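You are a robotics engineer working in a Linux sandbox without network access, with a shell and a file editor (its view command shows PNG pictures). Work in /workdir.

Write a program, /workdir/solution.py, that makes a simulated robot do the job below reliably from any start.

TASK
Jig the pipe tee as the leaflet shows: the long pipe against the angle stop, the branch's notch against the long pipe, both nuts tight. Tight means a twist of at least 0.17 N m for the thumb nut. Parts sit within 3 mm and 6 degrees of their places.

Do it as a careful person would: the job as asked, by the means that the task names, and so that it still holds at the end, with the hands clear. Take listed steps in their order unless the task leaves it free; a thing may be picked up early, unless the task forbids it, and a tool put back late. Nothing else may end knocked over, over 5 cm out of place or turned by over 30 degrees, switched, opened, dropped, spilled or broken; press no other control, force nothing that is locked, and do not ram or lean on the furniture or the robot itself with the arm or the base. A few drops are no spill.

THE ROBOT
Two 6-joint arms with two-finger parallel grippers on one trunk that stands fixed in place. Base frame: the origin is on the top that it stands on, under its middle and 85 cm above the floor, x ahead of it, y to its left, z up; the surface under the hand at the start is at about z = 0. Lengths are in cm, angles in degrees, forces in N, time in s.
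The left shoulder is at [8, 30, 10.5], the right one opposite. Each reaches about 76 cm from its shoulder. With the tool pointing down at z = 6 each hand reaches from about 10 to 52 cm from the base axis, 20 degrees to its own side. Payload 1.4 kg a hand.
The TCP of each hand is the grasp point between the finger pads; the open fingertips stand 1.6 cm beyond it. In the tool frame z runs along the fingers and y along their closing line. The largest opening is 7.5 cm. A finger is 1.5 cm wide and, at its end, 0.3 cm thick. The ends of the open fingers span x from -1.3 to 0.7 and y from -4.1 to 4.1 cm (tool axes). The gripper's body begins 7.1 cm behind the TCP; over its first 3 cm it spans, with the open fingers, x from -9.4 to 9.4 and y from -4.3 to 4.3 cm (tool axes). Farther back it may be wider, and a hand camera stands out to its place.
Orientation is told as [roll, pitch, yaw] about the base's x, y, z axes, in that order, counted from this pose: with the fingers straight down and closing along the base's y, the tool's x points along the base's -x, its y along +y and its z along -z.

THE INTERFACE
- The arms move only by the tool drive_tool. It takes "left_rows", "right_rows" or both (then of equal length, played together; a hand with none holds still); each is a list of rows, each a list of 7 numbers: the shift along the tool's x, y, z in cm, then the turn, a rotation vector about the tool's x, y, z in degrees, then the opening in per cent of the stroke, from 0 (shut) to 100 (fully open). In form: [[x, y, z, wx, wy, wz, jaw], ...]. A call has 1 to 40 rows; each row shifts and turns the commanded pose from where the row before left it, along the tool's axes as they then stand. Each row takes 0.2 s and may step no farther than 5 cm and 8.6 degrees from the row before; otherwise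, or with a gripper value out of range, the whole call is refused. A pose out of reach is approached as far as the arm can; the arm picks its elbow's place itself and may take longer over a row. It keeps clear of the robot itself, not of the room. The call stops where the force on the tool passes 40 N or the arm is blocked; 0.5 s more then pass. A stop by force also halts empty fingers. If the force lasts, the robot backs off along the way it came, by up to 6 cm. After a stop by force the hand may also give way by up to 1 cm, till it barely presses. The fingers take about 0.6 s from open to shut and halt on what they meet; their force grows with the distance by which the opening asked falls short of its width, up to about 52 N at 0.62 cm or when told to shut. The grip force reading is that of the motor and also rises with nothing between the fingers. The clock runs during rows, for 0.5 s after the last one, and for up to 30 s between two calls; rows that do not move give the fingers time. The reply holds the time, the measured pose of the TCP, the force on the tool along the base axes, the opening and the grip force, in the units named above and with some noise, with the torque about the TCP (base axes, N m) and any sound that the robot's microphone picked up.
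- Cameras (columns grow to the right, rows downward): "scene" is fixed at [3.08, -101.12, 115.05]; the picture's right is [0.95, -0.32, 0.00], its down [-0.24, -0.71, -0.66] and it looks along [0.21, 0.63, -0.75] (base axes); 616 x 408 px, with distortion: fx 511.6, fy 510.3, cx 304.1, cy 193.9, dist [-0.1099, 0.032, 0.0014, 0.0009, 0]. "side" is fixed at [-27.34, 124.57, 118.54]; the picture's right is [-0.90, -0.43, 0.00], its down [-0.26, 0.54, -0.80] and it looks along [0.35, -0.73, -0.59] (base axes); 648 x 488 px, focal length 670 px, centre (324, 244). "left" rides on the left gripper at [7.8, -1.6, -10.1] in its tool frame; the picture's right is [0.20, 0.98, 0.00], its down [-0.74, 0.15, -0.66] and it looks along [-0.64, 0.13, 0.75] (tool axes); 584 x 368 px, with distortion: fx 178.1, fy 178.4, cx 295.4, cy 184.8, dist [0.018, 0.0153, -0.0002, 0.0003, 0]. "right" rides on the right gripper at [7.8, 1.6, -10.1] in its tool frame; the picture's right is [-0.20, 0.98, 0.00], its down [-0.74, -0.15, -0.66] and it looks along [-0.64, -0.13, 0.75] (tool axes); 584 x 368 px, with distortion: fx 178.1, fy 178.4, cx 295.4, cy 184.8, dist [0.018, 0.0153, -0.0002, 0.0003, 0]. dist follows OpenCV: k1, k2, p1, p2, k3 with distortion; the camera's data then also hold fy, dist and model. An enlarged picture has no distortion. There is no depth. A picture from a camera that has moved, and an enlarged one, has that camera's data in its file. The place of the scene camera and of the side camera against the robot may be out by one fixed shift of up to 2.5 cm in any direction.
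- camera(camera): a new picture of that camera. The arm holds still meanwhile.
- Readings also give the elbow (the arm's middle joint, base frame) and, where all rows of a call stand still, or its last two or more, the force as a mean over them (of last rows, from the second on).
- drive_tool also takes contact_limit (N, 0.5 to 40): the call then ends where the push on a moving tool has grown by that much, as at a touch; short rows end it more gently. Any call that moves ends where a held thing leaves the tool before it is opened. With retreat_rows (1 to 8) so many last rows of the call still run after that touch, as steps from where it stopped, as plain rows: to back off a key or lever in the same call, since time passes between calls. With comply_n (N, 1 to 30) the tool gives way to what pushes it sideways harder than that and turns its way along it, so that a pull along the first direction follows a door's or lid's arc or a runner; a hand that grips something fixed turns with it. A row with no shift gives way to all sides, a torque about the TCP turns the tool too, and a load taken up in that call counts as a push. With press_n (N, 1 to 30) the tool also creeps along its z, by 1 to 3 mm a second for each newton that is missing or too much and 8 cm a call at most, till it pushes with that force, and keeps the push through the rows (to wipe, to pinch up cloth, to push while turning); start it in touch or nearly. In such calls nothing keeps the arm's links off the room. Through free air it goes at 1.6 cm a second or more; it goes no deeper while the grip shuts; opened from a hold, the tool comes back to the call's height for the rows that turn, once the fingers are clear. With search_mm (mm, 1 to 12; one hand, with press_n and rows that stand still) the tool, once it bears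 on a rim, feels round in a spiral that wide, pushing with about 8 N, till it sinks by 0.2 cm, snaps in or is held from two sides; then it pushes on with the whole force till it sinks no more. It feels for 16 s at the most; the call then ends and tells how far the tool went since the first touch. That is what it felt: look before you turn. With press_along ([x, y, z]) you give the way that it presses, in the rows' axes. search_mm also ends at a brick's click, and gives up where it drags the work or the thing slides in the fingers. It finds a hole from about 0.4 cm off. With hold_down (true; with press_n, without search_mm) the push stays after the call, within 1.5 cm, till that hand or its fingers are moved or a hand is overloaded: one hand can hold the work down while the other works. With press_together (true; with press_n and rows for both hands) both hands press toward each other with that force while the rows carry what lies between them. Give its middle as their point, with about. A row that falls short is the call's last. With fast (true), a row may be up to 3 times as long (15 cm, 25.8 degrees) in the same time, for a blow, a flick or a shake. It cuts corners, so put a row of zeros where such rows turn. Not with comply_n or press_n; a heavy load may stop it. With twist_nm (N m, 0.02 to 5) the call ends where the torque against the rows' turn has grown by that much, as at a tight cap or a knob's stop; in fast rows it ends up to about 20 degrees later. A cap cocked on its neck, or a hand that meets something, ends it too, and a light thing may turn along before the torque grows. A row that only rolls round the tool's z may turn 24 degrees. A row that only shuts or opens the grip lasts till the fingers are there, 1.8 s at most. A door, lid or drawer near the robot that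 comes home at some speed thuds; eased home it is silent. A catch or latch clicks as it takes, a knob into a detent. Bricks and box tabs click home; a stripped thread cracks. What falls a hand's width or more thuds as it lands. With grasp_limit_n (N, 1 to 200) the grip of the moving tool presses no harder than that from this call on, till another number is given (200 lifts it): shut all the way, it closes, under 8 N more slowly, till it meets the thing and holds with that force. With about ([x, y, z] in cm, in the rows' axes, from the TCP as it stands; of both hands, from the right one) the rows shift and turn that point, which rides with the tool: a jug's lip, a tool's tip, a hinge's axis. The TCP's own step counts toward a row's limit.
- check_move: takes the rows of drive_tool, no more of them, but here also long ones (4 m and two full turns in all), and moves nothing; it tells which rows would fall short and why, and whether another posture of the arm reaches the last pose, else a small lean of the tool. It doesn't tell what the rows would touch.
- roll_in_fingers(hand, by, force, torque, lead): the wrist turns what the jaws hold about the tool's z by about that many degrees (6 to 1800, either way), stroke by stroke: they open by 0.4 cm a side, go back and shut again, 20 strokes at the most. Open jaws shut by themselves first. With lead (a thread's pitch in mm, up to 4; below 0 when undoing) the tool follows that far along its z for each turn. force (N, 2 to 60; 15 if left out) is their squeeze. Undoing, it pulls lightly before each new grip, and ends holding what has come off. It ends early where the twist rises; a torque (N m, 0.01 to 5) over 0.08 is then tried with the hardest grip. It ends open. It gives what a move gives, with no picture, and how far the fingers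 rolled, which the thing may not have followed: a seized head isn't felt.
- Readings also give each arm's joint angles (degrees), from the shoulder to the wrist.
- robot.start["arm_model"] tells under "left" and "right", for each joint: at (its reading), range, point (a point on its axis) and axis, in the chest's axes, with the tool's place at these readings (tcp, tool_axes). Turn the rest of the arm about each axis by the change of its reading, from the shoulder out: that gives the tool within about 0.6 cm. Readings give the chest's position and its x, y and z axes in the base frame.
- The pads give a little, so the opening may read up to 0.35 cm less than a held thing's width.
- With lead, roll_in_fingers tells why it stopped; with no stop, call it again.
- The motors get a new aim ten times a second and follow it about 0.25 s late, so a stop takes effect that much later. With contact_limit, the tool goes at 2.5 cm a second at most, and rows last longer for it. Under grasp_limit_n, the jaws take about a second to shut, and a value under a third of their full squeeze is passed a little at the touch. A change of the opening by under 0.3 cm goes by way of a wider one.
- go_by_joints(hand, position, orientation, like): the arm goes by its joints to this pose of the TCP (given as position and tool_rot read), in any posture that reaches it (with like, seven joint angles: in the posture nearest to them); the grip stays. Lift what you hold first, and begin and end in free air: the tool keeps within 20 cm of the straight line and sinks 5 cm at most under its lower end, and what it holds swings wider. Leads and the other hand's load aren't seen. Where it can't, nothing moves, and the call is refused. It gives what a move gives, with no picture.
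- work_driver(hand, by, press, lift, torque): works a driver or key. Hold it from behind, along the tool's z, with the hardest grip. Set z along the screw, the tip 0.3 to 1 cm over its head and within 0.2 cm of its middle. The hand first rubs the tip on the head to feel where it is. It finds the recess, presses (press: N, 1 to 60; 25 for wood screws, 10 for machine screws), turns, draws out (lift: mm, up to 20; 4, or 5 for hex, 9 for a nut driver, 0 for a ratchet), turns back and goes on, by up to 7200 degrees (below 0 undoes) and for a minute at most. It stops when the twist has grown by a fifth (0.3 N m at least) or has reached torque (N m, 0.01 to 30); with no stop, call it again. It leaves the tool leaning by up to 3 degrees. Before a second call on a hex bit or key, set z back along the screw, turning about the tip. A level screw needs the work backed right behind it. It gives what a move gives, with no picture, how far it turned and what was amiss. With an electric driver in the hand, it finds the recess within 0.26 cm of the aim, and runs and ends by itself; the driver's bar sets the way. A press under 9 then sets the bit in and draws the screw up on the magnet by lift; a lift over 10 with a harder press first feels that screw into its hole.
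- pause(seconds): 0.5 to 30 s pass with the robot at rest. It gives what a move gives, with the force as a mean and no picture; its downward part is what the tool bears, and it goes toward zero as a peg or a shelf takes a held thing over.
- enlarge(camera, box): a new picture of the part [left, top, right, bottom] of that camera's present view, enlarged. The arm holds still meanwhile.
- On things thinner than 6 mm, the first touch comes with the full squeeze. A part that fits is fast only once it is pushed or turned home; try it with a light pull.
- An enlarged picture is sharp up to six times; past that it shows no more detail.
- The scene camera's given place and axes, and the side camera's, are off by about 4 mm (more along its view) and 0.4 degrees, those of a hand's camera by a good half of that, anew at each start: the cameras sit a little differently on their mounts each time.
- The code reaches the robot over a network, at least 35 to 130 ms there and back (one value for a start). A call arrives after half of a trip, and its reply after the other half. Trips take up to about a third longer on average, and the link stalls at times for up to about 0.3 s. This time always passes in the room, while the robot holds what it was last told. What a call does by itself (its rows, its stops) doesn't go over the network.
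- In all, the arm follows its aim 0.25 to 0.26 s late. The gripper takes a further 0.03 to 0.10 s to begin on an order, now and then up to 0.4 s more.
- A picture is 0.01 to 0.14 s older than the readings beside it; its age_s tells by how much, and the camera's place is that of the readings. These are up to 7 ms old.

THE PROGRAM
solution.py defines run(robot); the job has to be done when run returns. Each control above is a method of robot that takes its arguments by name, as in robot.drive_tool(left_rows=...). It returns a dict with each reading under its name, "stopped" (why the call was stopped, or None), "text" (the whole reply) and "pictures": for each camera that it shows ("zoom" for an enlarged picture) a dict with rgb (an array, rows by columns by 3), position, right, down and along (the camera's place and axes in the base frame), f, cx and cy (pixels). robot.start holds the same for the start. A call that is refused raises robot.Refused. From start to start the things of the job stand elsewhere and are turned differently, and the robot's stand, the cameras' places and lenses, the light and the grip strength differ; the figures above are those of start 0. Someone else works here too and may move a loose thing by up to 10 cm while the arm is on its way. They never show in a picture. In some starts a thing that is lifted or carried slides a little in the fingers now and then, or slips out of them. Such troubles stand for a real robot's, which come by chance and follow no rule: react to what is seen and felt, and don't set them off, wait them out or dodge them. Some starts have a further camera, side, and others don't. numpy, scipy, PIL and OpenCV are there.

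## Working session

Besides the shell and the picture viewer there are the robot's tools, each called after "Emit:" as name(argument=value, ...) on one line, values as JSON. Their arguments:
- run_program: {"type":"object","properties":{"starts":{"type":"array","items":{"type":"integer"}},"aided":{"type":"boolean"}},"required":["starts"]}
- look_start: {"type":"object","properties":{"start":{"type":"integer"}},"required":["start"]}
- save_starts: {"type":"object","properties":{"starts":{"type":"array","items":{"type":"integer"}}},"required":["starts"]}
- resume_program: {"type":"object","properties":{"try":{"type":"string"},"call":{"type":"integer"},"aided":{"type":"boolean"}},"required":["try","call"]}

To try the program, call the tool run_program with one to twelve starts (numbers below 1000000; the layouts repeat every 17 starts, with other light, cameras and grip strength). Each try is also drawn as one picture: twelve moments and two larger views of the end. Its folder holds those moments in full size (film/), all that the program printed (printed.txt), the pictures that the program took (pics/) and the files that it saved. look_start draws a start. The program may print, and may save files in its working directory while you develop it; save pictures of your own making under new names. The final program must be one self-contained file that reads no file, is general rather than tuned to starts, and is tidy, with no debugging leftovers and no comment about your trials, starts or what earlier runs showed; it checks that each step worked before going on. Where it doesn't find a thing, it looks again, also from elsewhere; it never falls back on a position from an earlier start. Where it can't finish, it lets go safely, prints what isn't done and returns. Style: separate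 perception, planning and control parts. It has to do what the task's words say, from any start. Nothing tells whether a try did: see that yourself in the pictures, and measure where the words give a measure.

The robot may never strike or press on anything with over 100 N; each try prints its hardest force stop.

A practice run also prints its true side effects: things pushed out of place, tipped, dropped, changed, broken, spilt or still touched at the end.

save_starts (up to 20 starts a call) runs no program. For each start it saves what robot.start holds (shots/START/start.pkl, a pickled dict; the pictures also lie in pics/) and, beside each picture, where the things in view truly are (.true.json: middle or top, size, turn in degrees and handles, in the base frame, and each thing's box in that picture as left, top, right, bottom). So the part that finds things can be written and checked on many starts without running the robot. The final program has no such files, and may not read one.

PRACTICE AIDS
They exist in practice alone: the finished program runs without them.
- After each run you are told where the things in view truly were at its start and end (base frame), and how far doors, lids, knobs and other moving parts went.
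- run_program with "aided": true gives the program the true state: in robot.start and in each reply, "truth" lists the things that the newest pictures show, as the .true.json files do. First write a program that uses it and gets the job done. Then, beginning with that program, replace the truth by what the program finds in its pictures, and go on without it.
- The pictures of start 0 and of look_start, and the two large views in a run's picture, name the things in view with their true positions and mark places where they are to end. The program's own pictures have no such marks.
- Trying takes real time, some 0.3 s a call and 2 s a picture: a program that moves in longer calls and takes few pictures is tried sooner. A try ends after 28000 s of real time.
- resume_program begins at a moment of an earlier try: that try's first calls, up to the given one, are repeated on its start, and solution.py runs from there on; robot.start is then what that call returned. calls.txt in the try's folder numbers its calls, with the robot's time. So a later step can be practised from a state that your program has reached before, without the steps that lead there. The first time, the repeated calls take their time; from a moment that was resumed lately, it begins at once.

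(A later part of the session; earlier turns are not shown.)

View /workdir/dev/a.png

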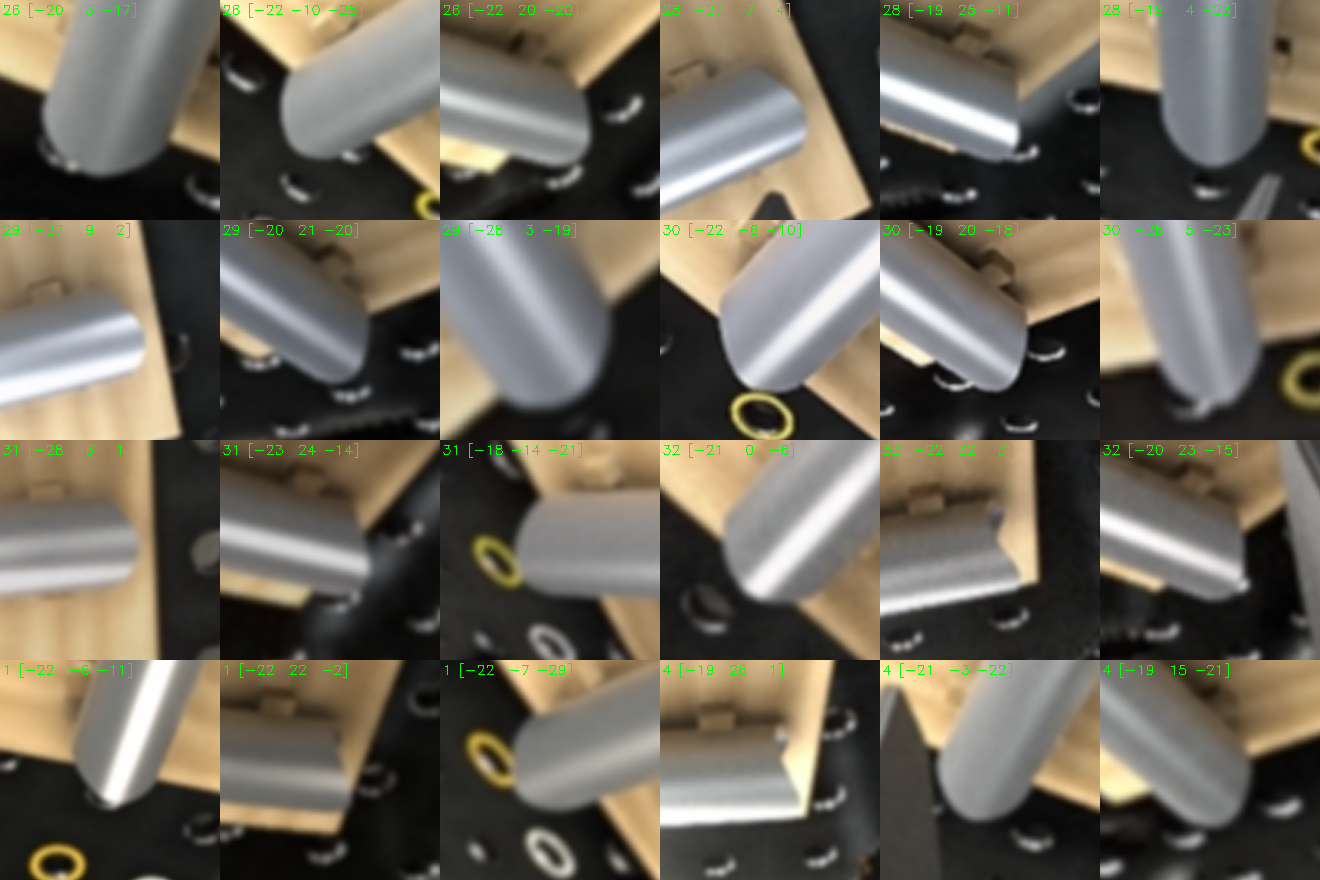

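```bash
cd /workdir && wc -l src/*.py dev/*.py && cat src/a_geometry.py src/b_shapes.py
```

```text
   204 src/a_geometry.py
   156 src/b_shapes.py
   295 src/c_parts.py
   227 src/d_vision.py
    64 src/e_calibration.py
   224 src/f_search.py
   166 src/g_planning.py
   180 src/i_control.py
    48 src/k_job.py
  1564 dev/_all.py
    48 dev/calib0.py
    35 dev/calib1.py
    33 dev/calib2.py
    18 dev/calib3.py
    37 dev/det.py
    39 dev/dims.py
    31 dev/dims2.py
    23 dev/dims3.py
     4 dev/ed.py
    49 dev/ex1.py
    20 dev/fake.py
    41 dev/hooks.py
    39 dev/kin0.py
    32 dev/lib.py
    13 dev/mont.py
    17 dev/summ.py
    16 dev/summ2.py
    16 dev/t.py
    22 dev/t_ik.py
  3661 total
"""Jig a pipe tee on a fixture plate with two arms.

The parts of this file: geometry, models, perception, planning, control, and the job itself.
Lengths are in cm and angles in radians unless a name or comment says degrees. A pose is a 4 x 4 matrix.
The world frame is the base frame, shifted so that the fixture plate stands where it was first seen.
"""
import copy
import functools
import itertools

import cv2
import numpy as np
from scipy import ndimage
from scipy.spatial import ConvexHull
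from scipy.spatial.transform import Rotation

HANDS = ("left", "right")
X, Y, Z = np.eye(3)
DEG = np.pi / 180
TOOL_DOWN = np.diag([-1.0, 1.0, -1.0])


class Trouble(Exception):
    """Something did not go as planned; the step is to be tried afresh."""


# ============================================================================
# Geometry
# ============================================================================

def norm(vectors):
    return np.linalg.norm(vectors, axis=-1)


def unit(vectors):
    return np.asarray(vectors, float) / np.maximum(norm(vectors), 1e-12)[..., None]


def ramp(values, low, high):
    return np.clip((values - low) / (high - low), 0, 1)


def rot(vector):
    """Rotation matrix of a rotation vector."""
    return cv2.Rodrigues(np.asarray(vector, float).reshape(3))[0]


def rotations(axis, angles):
    """Rotation matrices about one axis for an array of angles."""
    k = np.cross(np.eye(3), axis)
    angles = np.asarray(angles, float)[..., None, None]
    return np.eye(3) + np.sin(angles) * k + (1 - np.cos(angles)) * (k @ k)


def frame(rotation=np.eye(3), position=np.zeros(3)):
    pose = np.zeros(np.broadcast_shapes(np.shape(rotation)[:-2], np.shape(position)[:-1]) + (4, 4))
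    pose[..., :3, :3], pose[..., :3, 3], pose[..., 3, 3] = rotation, position, 1
    return pose


def shift(x=0.0, y=0.0, z=0.0):
    return frame(position=(x, y, z))


def spin(axis, degrees):
    return frame(rotations(axis, np.asarray(degrees) * DEG))


def inverse(pose):
    back = np.swapaxes(pose[..., :3, :3], -1, -2)
    return frame(back, -(back @ pose[..., :3, 3:])[..., 0])


def apply(pose, points):
    """Points (or one point) in the parent frame of a pose (or of each pose of an array)."""
    origin = pose[..., :3, 3] if np.ndim(points) == 1 else pose[..., None, :3, 3]
    return np.asarray(points, float) @ np.swapaxes(pose[..., :3, :3], -1, -2) + origin


def moved(pose, offset):
    """The pose, shifted along the axes of its parent frame."""
    return frame(pose[..., :3, :3], pose[..., :3, 3] + offset)


def levelled(pose, height):
    """The upright pose at a height with the same place and heading."""
    return moved(spin(Z, np.arctan2(pose[1, 0], pose[0, 0]) / DEG), np.r_[pose[:2, 3], height])


def nudge(pose, twist):
    """The pose, shifted by twist[:3] and turned about its own origin by twist[3:] (parent axes)."""
    return frame(rot(twist[3:]) @ pose[:3, :3], pose[:3, 3] + twist[:3])


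def swung(pose, centre, turn):
    """The pose, turned by a rotation matrix (or by each of an array) about a point."""
    return frame(turn, centre - turn @ centre) @ pose


def difference(goal, pose):
    """The twist that nudges pose onto goal."""
    turn = goal[..., :3, :3] @ np.swapaxes(pose[..., :3, :3], -1, -2)
    vector = Rotation.from_matrix(turn.reshape(-1, 3, 3)).as_rotvec().reshape(turn.shape[:-1])
    return np.concatenate([goal[..., :3, 3] - pose[..., :3, 3], vector], -1)


def gap(a, b):
    """Distance (cm) and angle (degrees) between two poses."""
    twist = difference(a, b)
    return norm(twist[..., :3]), norm(twist[..., 3:]) / DEG


def turn_between(a, b):
    """The smallest rotation that takes direction a to direction b."""
    a, b = unit(a), unit(b)
    axis = np.cross(a, b)
    if norm(axis) < 1e-9:
        axis = np.cross(a, X if abs(a[0]) < 0.9 else Y)
    return rot(unit(axis) * np.arccos(np.clip(a @ b, -1, 1)))


def angle_about(axis, a, b):
    """The turn about axis that takes a towards b."""
    return np.arctan2(np.cross(a, b) @ axis, np.sum(a * b, -1) - (a @ axis) * (b @ axis))


def reading_pose(reply, hand):
    turn = Rotation.from_euler("xyz", reply[hand + "_tool_rot"], degrees=True).as_matrix()
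    return frame(turn @ TOOL_DOWN, reply[hand + "_position"])


class Kinematics:
    """One arm: a yaw joint, three parallel pitch joints and a two-joint wrist."""

    def __init__(self, model, chest):
        used = [i for i, (low, high) in enumerate(model["range"]) if high > low]
        self.zero = np.radians(model["at"])[used]
        self.limits = np.radians(model["range"])[used]
        self.points = np.array(model["point"], float)[used] + chest
        self.axes = unit(np.array(model["axis"], float)[used])
        turn = Rotation.from_matrix(np.array(model["tool_axes"], float).T).as_matrix()
        self.tool = frame(turn, np.array(model["tcp"]) + chest)
        along = np.linalg.lstsq(np.c_[self.axes[4], -self.axes[5]], self.points[5] - self.points[4], rcond=None)[0]
        self.wrist = self.points[4] + along[0] * self.axes[4]
        self.base = self.points[0] * [1, 1, 0]

    def links(self, joints):
        """The displacement of each link from the model's reference posture."""
        pose, out = np.eye(4), []
        for point, axis, angle in zip(self.points, self.axes, np.moveaxis(joints - self.zero, -1, 0)):
            pose = pose @ swung(np.eye(4), point, rotations(axis, angle))
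            out.append(pose)
        return out

    def forward(self, joints):
        return self.links(joints)[-1] @ self.tool

    def margin(self, joints):
        """Degrees left to the nearest joint limit."""
        return np.minimum(joints - self.limits[:, 0], self.limits[:, 1] - joints).min(-1) / DEG

    def eased(self, joints, margin):
        """The joint angles, kept so many degrees from their limits."""
        return np.clip(joints, self.limits[:, 0] + margin * DEG, self.limits[:, 1] - margin * DEG)

    def solve(self, poses):
        """Joint angles for poses, regardless of the joints' limits, and whether the arm is long enough."""
        p, a = self.points, self.axes
        move = poses @ inverse(self.tool)
        wrist = apply(move, self.wrist)
        yaw = angle_about(a[0], self.wrist - p[0], wrist - p[0])
        back = rotations(a[0], -yaw)
        wrist = np.einsum("...ij,...j->...i", back, wrist - p[0]) + p[0]
        turn = back @ move[..., :3, :3]
        roll_axis = turn @ a[5]
        sine, cosine = a[1] @ np.cross(a[4], a[5]), a[1] @ a[5]
        side = np.sign(sine) * (np.arcsin(np.clip(roll_axis @ a[1], -1, 1)) - np.arctan2(cosine, abs(sine)))
        side_turn = rotations(a[4], side)
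        pitch = angle_about(a[1], side_turn @ a[5], roll_axis)
        pitch_turn = rotations(a[1], pitch)
        rest = np.swapaxes(pitch_turn @ side_turn, -1, -2) @ turn
        roll = angle_about(a[5], a[4], rest @ a[4])
        reach = wrist - pitch_turn @ (self.wrist - p[3]) - p[1]
        upper, fore = p[2] - p[1], p[3] - p[2]
        bend_cosine = (norm(reach) ** 2 - upper @ upper - fore @ fore) / (2 * norm(upper) * norm(fore))
        bend = angle_about(a[1], upper, fore)
        elbow = np.sign(bend) * np.arccos(np.clip(bend_cosine, -1, 1)) - bend
        shoulder = angle_about(a[1], upper + rotations(a[1], elbow) @ fore, reach)
        change = np.stack([yaw, shoulder, elbow, pitch - shoulder - elbow, side, roll], -1)
        middle = self.limits.mean(1)
        return (self.zero + change - middle + np.pi) % (2 * np.pi) - np.pi + middle, np.abs(bend_cosine) < 0.95

    def torques(self, joints, load):
        """Roughly the torque (N m) that the arm's own weight and a load (kg) put on each joint."""
        links, p = self.links(joints), self.points
        hand = links[5] @ self.tool
        masses = ((1, 1.2, apply(links[1], (p[1] + p[2]) / 2)), (2, 1.0, apply(links[2], (p[2] + p[3]) / 2)),
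                  (3, 0.5, apply(links[3], self.wrist)), (5, 0.9, apply(hand, np.array([-3.5, 0, -9]))),
                  (5, load, hand[..., :3, 3]))
        out = []
        for i, link in enumerate(links):
            lever = sum(np.asarray(mass)[..., None] * (at - apply(link, p[i])) for k, mass, at in masses if k >= i)
            out.append(0.0981 * np.sum(np.cross(lever, -Z) * (link[..., :3, :3] @ self.axes[i]), -1))
        return np.stack(out, -1)


# ============================================================================
# Models of the parts and of the gripper
# ============================================================================

class Solid:
    """A convex body, kept as its corners and its face planes."""

    def __init__(self, corners, planes=None):
        self.corners = np.asarray(corners, float)
        if planes is None:
            planes = np.unique(ConvexHull(self.corners).equations.round(5), axis=0)
        self.planes = planes
        self.low, self.high = self.corners.min(0), self.corners.max(0)

    def at(self, pose):
        normals = self.planes[:, :3] @ pose[:3, :3].T
        return Solid(apply(pose, self.corners), np.c_[normals, self.planes[:, 3] - normals @ pose[:3, 3]])

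    def distance(self, points):
        """A lower bound on each point's distance; negative inside."""
        return (points @ self.planes[:, :3].T + self.planes[:, 3]).max(-1)

    def blocks(self, eye, points, margin=-0.03):
        """Whether the body, grown by margin, cuts the line from the eye to each point."""
        start = self.planes[:, :3] @ eye + self.planes[:, 3] - margin
        slope = (points - eye) @ self.planes[:, :3].T
        crossing = -start / np.where(np.abs(slope) < 1e-9, 1e-9, slope)
        enter = np.where(slope <= -1e-9, crossing, 0).max(1)
        leave = np.where(slope > -1e-9, crossing, 1).min(1)
        return np.maximum(enter, 0) < np.minimum(leave, 1)


def box(xs, ys, zs):
    return Solid(lattice(xs, ys, zs))


def ring(radius, z, x=0.0, y=0.0, count=20):
    angles = (np.arange(count) + 0.5) * 2 * np.pi / count
    return np.c_[x + radius * np.cos(angles), y + radius * np.sin(angles), np.full(count, float(z))]


def drum(radius, z0, z1, x=0.0, y=0.0):
    return Solid(np.r_[ring(radius, z0, x, y), ring(radius, z1, x, y)])


def lattice(xs, ys, zs):
    return np.array(list(itertools.product(xs, ys, zs)), float)


def nearby(solids, point, reach):
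    return [solid for solid in solids if solid.distance(point) < reach]


def overlap(points, solids, margin):
    """For each row of points, whether a good share of them lies in the solids grown by a margin."""
    if not solids:
        return np.zeros(points.shape[:-2], bool)
    return (np.min([solid.distance(points) for solid in solids], 0) < margin).mean(-1) > 0.15


class Shape:
    """What a thing looks like: convex solids, sharp edges, and round rods whose outline depends on the view."""

    def __init__(self, spacing=0.2):
        self.spacing = spacing
        self.chamfer = 0.0
        self.solids, self.painted, self.rods = [], [], []
        self.points, self.tangents, self.outward = np.zeros((3, 0, 3))

    def add_solid(self, solid, painted=True):
        self.solids.append(solid)
        if painted:
            self.painted.append(solid)

    def add_samples(self, points, tangents, outward=0.0):
        self.points = np.r_[self.points, points]
        self.tangents = np.r_[self.tangents, unit(np.broadcast_to(tangents, points.shape))]
        self.outward = np.r_[self.outward, np.broadcast_to(outward, points.shape)]

    def add_edge(self, a, b, outward=0.0, spacing=None):
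        a, b = np.array(a, float), np.array(b, float)
        count = max(1, round(norm(b - a) / (spacing or self.spacing)))
        self.add_samples(a + np.outer((np.arange(count) + 0.5) / count, b - a), b - a, outward)

    def add_circle(self, radius, z, x=0.0, y=0.0, dark_inside=False):
        points = ring(radius, z, x, y, max(16, round(2 * np.pi * radius / self.spacing)))
        radial = unit(points - [x, y, z])
        self.add_samples(points, np.cross(Z, radial), -radial if dark_inside else 0.0)

    def add_prism(self, outline, pieces, half, axis):
        """An outline of (u, z) corners, drawn out to both sides along axis; pieces lists its convex parts."""
        across = Y if axis[0] else X
        corners = np.array([u * across + z * Z for u, z in outline])
        for a, b in zip(corners, np.roll(corners, -1, 0)):
            self.add_edge(a - half * axis, a + half * axis)
            for side in (-half, half):
                self.add_edge(a + side * axis, b + side * axis)
        for piece in pieces:
            ends = np.array([u * across + z * Z for u, z in piece])
            self.add_solid(Solid(np.r_[ends - half * axis, ends + half * axis]))

    def add_rod(self, radius, z0, z1, x=0.0, y=0.0, painted=True):
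        self.add_solid(drum(radius, z0, z1, x, y), painted)
        self.rods.append((np.array([x, y, z0]), np.array([x, y, z1]), radius))

    def corners(self):
        return np.concatenate([solid.corners for solid in self.solids])

    def skin(self):
        """Points on the surface, for keeping the thing clear of others."""
        rings = [ring(radius, z, *a[:2], count=10) for a, b, radius in self.rods for z in np.arange(a[2], b[2], 0.7)]
        return np.concatenate([self.corners, self.points[::3], *rings])

    def core(self):
        """Points inside the painted solids."""
        points = np.random.default_rng(0).uniform(self.corners.min(0), self.corners.max(0), (1500, 3))
        return points[np.min([solid.distance(points) for solid in self.painted], 0) < -0.1][:150]

    def probes(self):
        """A point deep inside the paint, and points inside and just outside it with weights for and against."""
        painted = np.concatenate([solid.corners for solid in self.painted])
        points = np.random.default_rng(0).uniform(painted.min(0) - 1.2, painted.max(0) + 1.2, (4000, 3))
        distance = np.min([solid.distance(points) for solid in self.painted], 0)
        inside, outside = points[distance < -0.1][:90], points[(distance > 0.5) & (distance < 1.2)][:90]
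        anchor = points[np.argmin(distance + 0.1 * norm(points - inside.mean(0)))]
        return anchor, np.r_[inside, outside], np.r_[np.full(len(inside), 1 / len(inside)),
                                                     np.full(len(outside), -1 / len(outside))]

    def samples(self, eye):
        """Edge points, tangents and outward directions, with the rods' outlines as seen from the eye."""
        points, tangents = [self.points], [self.tangents]
        if self.chamfer:
            # Seen from low down, the near rim of a chamfered hole hides the chamfer's lower edge.
            sight = eye - self.points
            hidden = (self.points[:, 2] < 0) & (-np.sum(sight * self.outward, 1) > sight[:, 2])
            points = [self.points + hidden[:, None] * self.chamfer * (Z - self.outward)]
        for a, b, radius in self.rods:
            axis = unit(b - a)
            toward = (eye - a) - ((eye - a) @ axis) * axis
            ratio = radius / max(norm(toward), 1e-6)
            count = max(1, round(norm(b - a) / self.spacing))
            line = a + np.outer((np.arange(count) + 0.5) / count, b - a)
            for side in (-1, 1) if ratio < 1 else ():
                offset = ratio * unit(toward) + side * np.sqrt(1 - ratio ** 2) * np.cross(axis, unit(toward))
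                points.append(line + radius * offset)
                tangents.append(np.tile(axis, (count, 1)))
        points = np.concatenate(points)
        outward = np.zeros_like(points)
        outward[:len(self.outward)] = self.outward
        return points, np.concatenate(tangents), outward
```

```bash
cd /workdir && cat src/c_parts.py
```

```text
PITCH = 5.0           # of the plate's holes
PLATE_HEIGHT = 3.0    # of its top above the table
STUD_HEIGHT = 7.5     # above the plate
STUDS = ((2.5, -7.5), (7.5, -7.5))
HOLES = [at for at in itertools.product(PITCH * (np.arange(4) - 1.5), PITCH * (np.arange(6) - 2.5)) if at not in STUDS]
PEG_LENGTH = 1.2
PIPE_RADIUS = 1.685
PIPE_HEIGHT = 1.2 + PIPE_RADIUS * np.sqrt(2)  # of a pipe's axis above the foot of its vee block
LONG_LENGTH, BRANCH_LENGTH = 24.5, 11.8
TONGUE_GAP = 0.7      # from the tips of the branch's notch to the axis of the pipe that it fits
CLAMP_HEIGHT = PIPE_HEIGHT + PIPE_RADIUS + 1.05  # of the clamp's top above the plate


def plate_shape():
    """The fixture plate, from the middle of its top; the studs stand towards +x and -y."""
    shape = Shape(0.3)
    shape.chamfer = 0.08
    for x, y in HOLES:
        shape.add_circle(0.81, -shape.chamfer, x, y, dark_inside=True)
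    for side in (-1, 1):
        shape.add_edge([side * 10, -15, 0], [side * 10, 15, 0], side * X, 0.5)
        shape.add_edge([-10, side * 15, 0], [10, side * 15, 0], side * Y, 0.5)
    for x, y in STUDS:
        shape.add_solid(drum(0.45, 0, STUD_HEIGHT, x, y), painted=False)
    return shape


def plate_marks_shape():
    """What tells one end of the plate from the other: the studs, and the holes opposite them."""
    shape = Shape(0.3)
    for x, y in STUDS:
        shape.add_rod(0.4, 0, STUD_HEIGHT, x, y, painted=False)
        shape.add_circle(0.81, 0, -x, -y, dark_inside=True)
    return shape


def board_shape():
    """A wooden board, from the middle of its top."""
    shape = Shape(0.6)
    outline = [(-10, 0), (10, 0), (10, -1.5), (-10, -1.5)]
    shape.add_prism(outline, [outline], 13, Y)
    top = shape.points[:, 2] > -0.01
    shape.points, shape.tangents, shape.outward = shape.points[top], shape.tangents[top], shape.outward[top]
    return shape


def vee_shape():
    """A vee block, from the middle of its underside, long along x."""
    shape = Shape()
    shape.add_prism([(-3.7, 0), (3.7, 0), (3.7, 3), (1.8, 3), (0, 1.2), (-1.8, 3), (-3.7, 3)],
                    [[(0, 0), (side * 3.7, 0), (side * 3.7, 3), (side * 1.8, 3), (0, 1.2)] for side in (-1, 1)], 1.4, Y)
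    for x in (-2.5, 2.5):
        shape.add_solid(drum(0.78, -PEG_LENGTH, 0, x), painted=False)
    return shape


def stop_shape():
    """The angle stop, from the underside between its holes, long along x, its wall towards -y."""
    shape = Shape()
    shape.add_prism([(1.7, 0), (1.7, 1.2), (-1.7, 1.2), (-1.7, 4.6), (-2.5, 4.6), (-2.5, 0)],
                    [[(1.7, 0), (1.7, 1.2), (-2.5, 1.2), (-2.5, 0)], [(-1.7, 0), (-1.7, 4.6), (-2.5, 4.6), (-2.5, 0)]],
                    3.7, X)
    for x in (-2.5, 2.5):
        shape.add_circle(0.83, 1.2, x)
    return shape


def pin_shape():
    """A locking pin, from its tip."""
    shape = Shape(0.12)
    shape.add_rod(0.93, 2.7, 5.58)
    shape.add_circle(0.87, 5.6)
    shape.add_circle(0.93, 2.7)
    shape.add_rod(1.1, 2.4, 2.7, painted=False)
    shape.add_circle(1.1, 2.7)
    shape.add_rod(0.78, 0.0, 2.4, painted=False)
    return shape


def nut_shape():
    """A thumb nut, from the underside of its collar."""
    shape = Shape(0.12)
    shape.add_rod(1.23, 0.5, 1.58)
    shape.add_rod(0.75, 0.0, 0.5)
    for radius, z in ((1.19, 1.6), (0.46, 1.6), (1.23, 0.5), (0.46, 0.0)):
        shape.add_circle(radius, z)
    return shape


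def clamp_shape():
    """The bridge clamp, from the middle of its top, long along x, with two teeth below."""
    shape = Shape()
    bar = [(-3.7, 0), (3.7, 0), (3.7, -1), (-3.7, -1)]
    shape.add_prism(bar, [bar], 1.1, Y)
    for side in (-1, 1):
        tooth = [(side * 0.73, -1), (side * 1.92, -2.12), (side * 1.97, -1)]
        shape.add_prism(tooth, [tooth], 1.1, Y)
        shape.add_circle(0.47, 0, side * 2.5)
    return shape


def pipe_shape(length, notched):
    """A pipe, from its middle, along z. A notch is at +z, with its two tongues towards +x and -x."""
    shape = Shape(0.3)
    end = length / 2
    shape.add_rod(PIPE_RADIUS, -end, end - notched * (PIPE_RADIUS - TONGUE_GAP))
    shape.add_circle(PIPE_RADIUS, -end)
    if notched:
        rim = ring(PIPE_RADIUS, end, count=48)
        rim[:, 2] -= np.maximum(np.abs(rim[:, 1]) - TONGUE_GAP, 0)
        shape.add_samples(rim, np.roll(rim, -1, 0) - np.roll(rim, 1, 0))
        shape.add_solid(Solid(np.r_[rim[::2], ring(PIPE_RADIUS, end - PIPE_RADIUS, count=24)]))
    else:
        shape.add_circle(PIPE_RADIUS, end)
    return shape


class Gripper:
    """The hand in the tool's frame: solids that hide things, and points that have to stay clear of things."""

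    END = 1.6
    STROKE = 7.5
    # Cuts through a finger: z, x from, x to, thickness.
    CUTS = np.array([(END, -0.5, 0.5, 0.3), (-0.6, -2.0, 0.75, 0.65), (-4.2, -5.2, 1.3, 2.3), (-6.0, -9.4, 1.5, 2.7)])
    BODY = (box((-9.4, 2.0), (-4.4, 4.4), (-8.5, -6.0)), drum(3.3, -24.0, -8.5, -4.4))

    def __init__(self):
        rows = []  # x, y, z, the finger's side, and the clearance that the point needs
        for z in (1.6, 1.2, 0.7, 0.1, -0.6, -1.3, -2.0, -2.8, -3.6, -4.4, -5.2, -6.0):
            x0, x1, thickness = (np.interp(-z, -self.CUTS[:, 0], self.CUTS[:, i]) for i in (1, 2, 3))
            for x in np.linspace(x0, x1, int(np.clip((x1 - x0) / 0.6, 2, 7)) + 1):
                for y, side in itertools.product((0, thickness) if x in (x0, x1) else (thickness,), (-1, 1)):
                    rows.append((x, side * y, z, side, 0.4 * ramp(-z, 2.0, 6.0)))
        palm = lattice(np.linspace(-9.4, 2, 8), np.linspace(-4.4, 4.4, 7), [-6.8])
        camera = lattice((6.0, 7.7, 9.4), (-3, -1, 1, 3), (-8.7, -11.7))
        wrist = np.concatenate([ring(4.0, z, -4.4, count=8) for z in (-10, -14, -19, -24)])
        rows += [(*point, 0, 1.0) for point in np.r_[palm, camera, wrist]]
        self.shut, self.sides, self.allowance = (np.array(rows)[:, columns] for columns in (slice(3), 3, 4))

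    def points(self, opening):
        return self.shut + np.multiply.outer(np.multiply.outer(opening, self.sides / 2), Y)

    def solids(self, opening):
        solids = list(self.BODY)
        for side in (-1, 1):
            cuts = [lattice((x0, x1), side * (opening / 2 + np.array([0, thickness])), [z])
                    for z, x0, x1, thickness in self.CUTS]
            solids += [Solid(np.r_[a, b]) for a, b in zip(cuts, cuts[1:])]
        return solids


GRIPPER = Gripper()
PLATE, PLATE_MARKS, BOARD = plate_shape(), plate_marks_shape(), board_shape()


class Kind:
    """A type of part: how it looks, which turns leave it the same, how it can rest and how it can be held.

    A grip is (point between the pads, closing line, width, how far the fingertips reach past the point, cost).
    """

    def __init__(self, name, shape, colour, mass, symmetries, ups, grips):
        self.name, self.shape, self.colour, self.mass = name, shape, colour, mass
        self.symmetries, self.grips = np.array(symmetries), grips
        self.middle = (shape.corners.min(0) + shape.corners.max(0)) / 2
        self.rests = [frame(turn_between(up, Z), -(shape.corners @ unit(up)).min() * Z) for up in ups]

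    def __repr__(self):
        return self.name

    def grasps(self):
        """Tool poses in the part's frame, each with its width and its cost."""
        found = []
        for (point, closing, width, depth, cost), side in itertools.product(self.grips, (-1, 1)):
            first = unit(np.cross(closing, Y if abs(closing[1]) < 1e-3 else X if abs(closing[2]) > 0.5 else Z))
            for along in rotations(closing, np.arange(0, 360, 7.5) * DEG) @ first:
                axes = np.c_[np.cross(side * closing, along), side * closing, along]
                tool = frame(axes, point + (depth - Gripper.END) * along)
                points = apply(tool, GRIPPER.points(width + 0.1))
                room = np.min([solid.distance(points) for solid in self.shape.solids], 0)
                if np.all(room > np.where(GRIPPER.sides, 0.0, 0.7)):
                    found.append((tool, width, cost))
        return tuple(np.array(column) for column in zip(*found))

    def attitudes(self):
        """The turns in which it may lie, finely enough for a search."""
        step = 15 / 2 ** int(np.log2(max(norm(self.shape.corners - self.middle).max() / 2.8, 1)))
        found = np.zeros((0, 4, 4))
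        for rest, yaw in itertools.product(self.rests, np.arange(0, 360, step)):
            turn = spin(Z, yaw) @ frame(rest[:3, :3])
            if not np.any(np.abs(found[:, None] - turn @ self.symmetries).max((2, 3)) < 0.01):
                found = np.r_[found, [turn]]
        return found

    def unlike(self, poses, other):
        """How far, at the most, its corners lie apart between each of the poses and the other."""
        corners = lattice(*zip(self.shape.corners.min(0), self.shape.corners.max(0)))
        twins = apply(other @ self.symmetries, corners)
        return norm(apply(poses, corners)[..., None, :, :] - twins).max(-1).min(-1)

    def stiffness(self, pose):
        """An information matrix that keeps a round part from turning about its own axis in a fit."""
        return prior_information((99, 99, 99, 999, 999, 0.01 if len(self.symmetries) > 2 else 999), pose)

    def nearest(self, pose, other):
        """Of the poses that look the same as pose, the one nearest to the other."""
        twins = pose @ self.symmetries
        return twins[np.argmin(gap(twins, other)[1])]


HALF_TURNS, ALL_TURNS = spin(Z, [0, 180]), spin(Z, np.arange(0, 360, 15))
STOP = Kind("angle stop", stop_shape(), "orange", 0.15, [np.eye(4)], [Z, Y, X, -X, (0, -0.68, -0.73)],
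            [((x, -2.1, 3.2), Y, 0.8, 0.9, 0.3 * abs(x)) for x in (-2.2, 0, 2.2)]
            + [((x, 0.6, 0.6), Z, 1.2, 0.7, 0.3 * abs(x)) for x in (-2.2, 0, 2.2)])
PIN = Kind("locking pin", pin_shape(), "red", 0.05, ALL_TURNS, [Z, X, -Z],
           [((0, 0, 4.3), Y, 1.86, 1.0, 0.0), ((0, 0, 4.4), Y, 1.86, 0.5, 0.6)])
VEE = Kind("vee block", vee_shape(), "blue", 0.18, HALF_TURNS, [Z, Y, X, -Z],
           [((0, 0, 0.9), Y, 2.8, 0.35, 0.0), ((2.6, 0, 1.7), Y, 2.8, 0.8, 0.3), ((2.8, 0, 2.3), Y, 2.8, 0.5, 1.0),
            ((2.5, 0, 0.9), Z, 4.2, 0.6, 0.0)])
LONG_PIPE = Kind("long pipe", pipe_shape(LONG_LENGTH, False), "steel", 0.5,
                 np.r_[ALL_TURNS, spin(X, 180) @ ALL_TURNS], [X],
                 [((0, 0, z), Y, 2 * PIPE_RADIUS, 0.8, 0.6 * z) for z in (0, 1.5)])
BRANCH = Kind("branch pipe", pipe_shape(BRANCH_LENGTH, True), "steel", 0.23, HALF_TURNS,
              [X, (1, 1, 0), Y, (-1, 1, 0), Z],
              [((0, 0, z), turn[:3, 1], 2 * PIPE_RADIUS, 0.8, 0.3 * abs(z + 0.3))
               for z in (-3.8, -0.3, 2.0) for turn in ALL_TURNS[:12]])
CLAMP = Kind("bridge clamp", clamp_shape(), "yellow", 0.06, HALF_TURNS, [Z, (0.42, 0, 0.91), -Z, Y, X],
             [((0, 0, -0.5), Y, 2.2, 0.25, 0.5), ((1.5, 0, -0.6), Y, 2.2, 0.5, 0.0), ((1.6, 0, -0.5), Y, 2.2, 0.2, 1.0),
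              ((0, 0, -0.5), Z, 1.0, 0.5, 0.0), ((3.0, 0, -0.5), Z, 1.0, 0.5, 0.5)])
NUT = Kind("thumb nut", nut_shape(), "brass", 0.04, ALL_TURNS, [Z, -Z, X], [((0, 0, 1.05), Y, 2.42, 0.55, 0.0)])
KINDS = (STOP, PIN, VEE, LONG_PIPE, BRANCH, CLAMP, NUT)


class Step:
    """One line of the leaflet: a kind of part, its seat in the plate's frame, the height above the seat at which it
    meets its holes or guides, and the way (if any) that it is then slid against its neighbour."""

    def __init__(self, name, kind, seat, entry, slide=np.zeros(3)):
        self.name, self.kind, self.seat, self.entry, self.slide = name, kind, seat, entry, slide


STEPS = (
    Step("the angle stop", STOP, shift(5, 12.5), 0.0),
    Step("the first locking pin", PIN, shift(7.5, 12.5, -1.2), 2.4),
    Step("the second locking pin", PIN, shift(2.5, 12.5, -1.2), 2.4),
    Step("the vee block at the stop", VEE, shift(5, 7.5), PEG_LENGTH),
    Step("the vee block behind the studs", VEE, shift(5, -12.5), PEG_LENGTH),
    Step("the branch's vee block", VEE, shift(-2.5, 0) @ spin(Z, 90), PEG_LENGTH),
    Step("the long pipe", LONG_PIPE, shift(5, 10 - LONG_LENGTH / 2, PIPE_HEIGHT) @ spin(X, -90), 5.2, 0.7 * Y),
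    Step("the branch", BRANCH, shift(5 - TONGUE_GAP - BRANCH_LENGTH / 2, 0, PIPE_HEIGHT) @ spin(Y, 90), 0.5, 1.3 * X),
    Step("the bridge clamp", CLAMP, shift(5, -7.5, CLAMP_HEIGHT), STUD_HEIGHT + 2.12 - CLAMP_HEIGHT),
    *(Step(f"the {name} thumb nut", NUT, shift(*stud, CLAMP_HEIGHT), STUD_HEIGHT - CLAMP_HEIGHT)
      for name, stud in zip(("first", "second"), STUDS)),
)


class Part:
    def __init__(self, kind, pose):
        self.kind, self.pose = kind, pose
        self.step = None  # the step that it has been seated for

    @property
    def middle(self):
        return apply(self.pose, self.kind.middle)

    def solids(self):
        return [solid.at(self.pose) for solid in self.kind.shape.solids]


class Scene:
    """What is known to stand on the table."""

    def __init__(self, plate):
        self.plate = plate
        self.boards, self.parts = [], []

    def slabs(self):
        """The plate and the boards as solids."""
        return ([box((-10, 10), (-15, 15), (-PLATE_HEIGHT, 0)).at(self.plate)]
                + [box((-10, 10), (-13, 13), (-board[2, 3], 0)).at(board) for board in self.boards])

    def uprights(self, without=None):
        """The studs and the parts as solids."""
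        return ([stud.at(self.plate) for stud in PLATE.solids]
                + [solid for part in self.parts if part is not without for solid in part.solids()])

    def levels(self, point, reach):
        """The heights of the surfaces within reach of a point."""
        away = [(slab.distance(np.r_[point[:2], slab.high[2] - reach]), slab.high[2]) for slab in self.slabs()]
        table = [] if any(distance < -0.99 * reach for distance, _ in away) else [0.0]
        return table + [top for distance, top in away if distance < reach]
```

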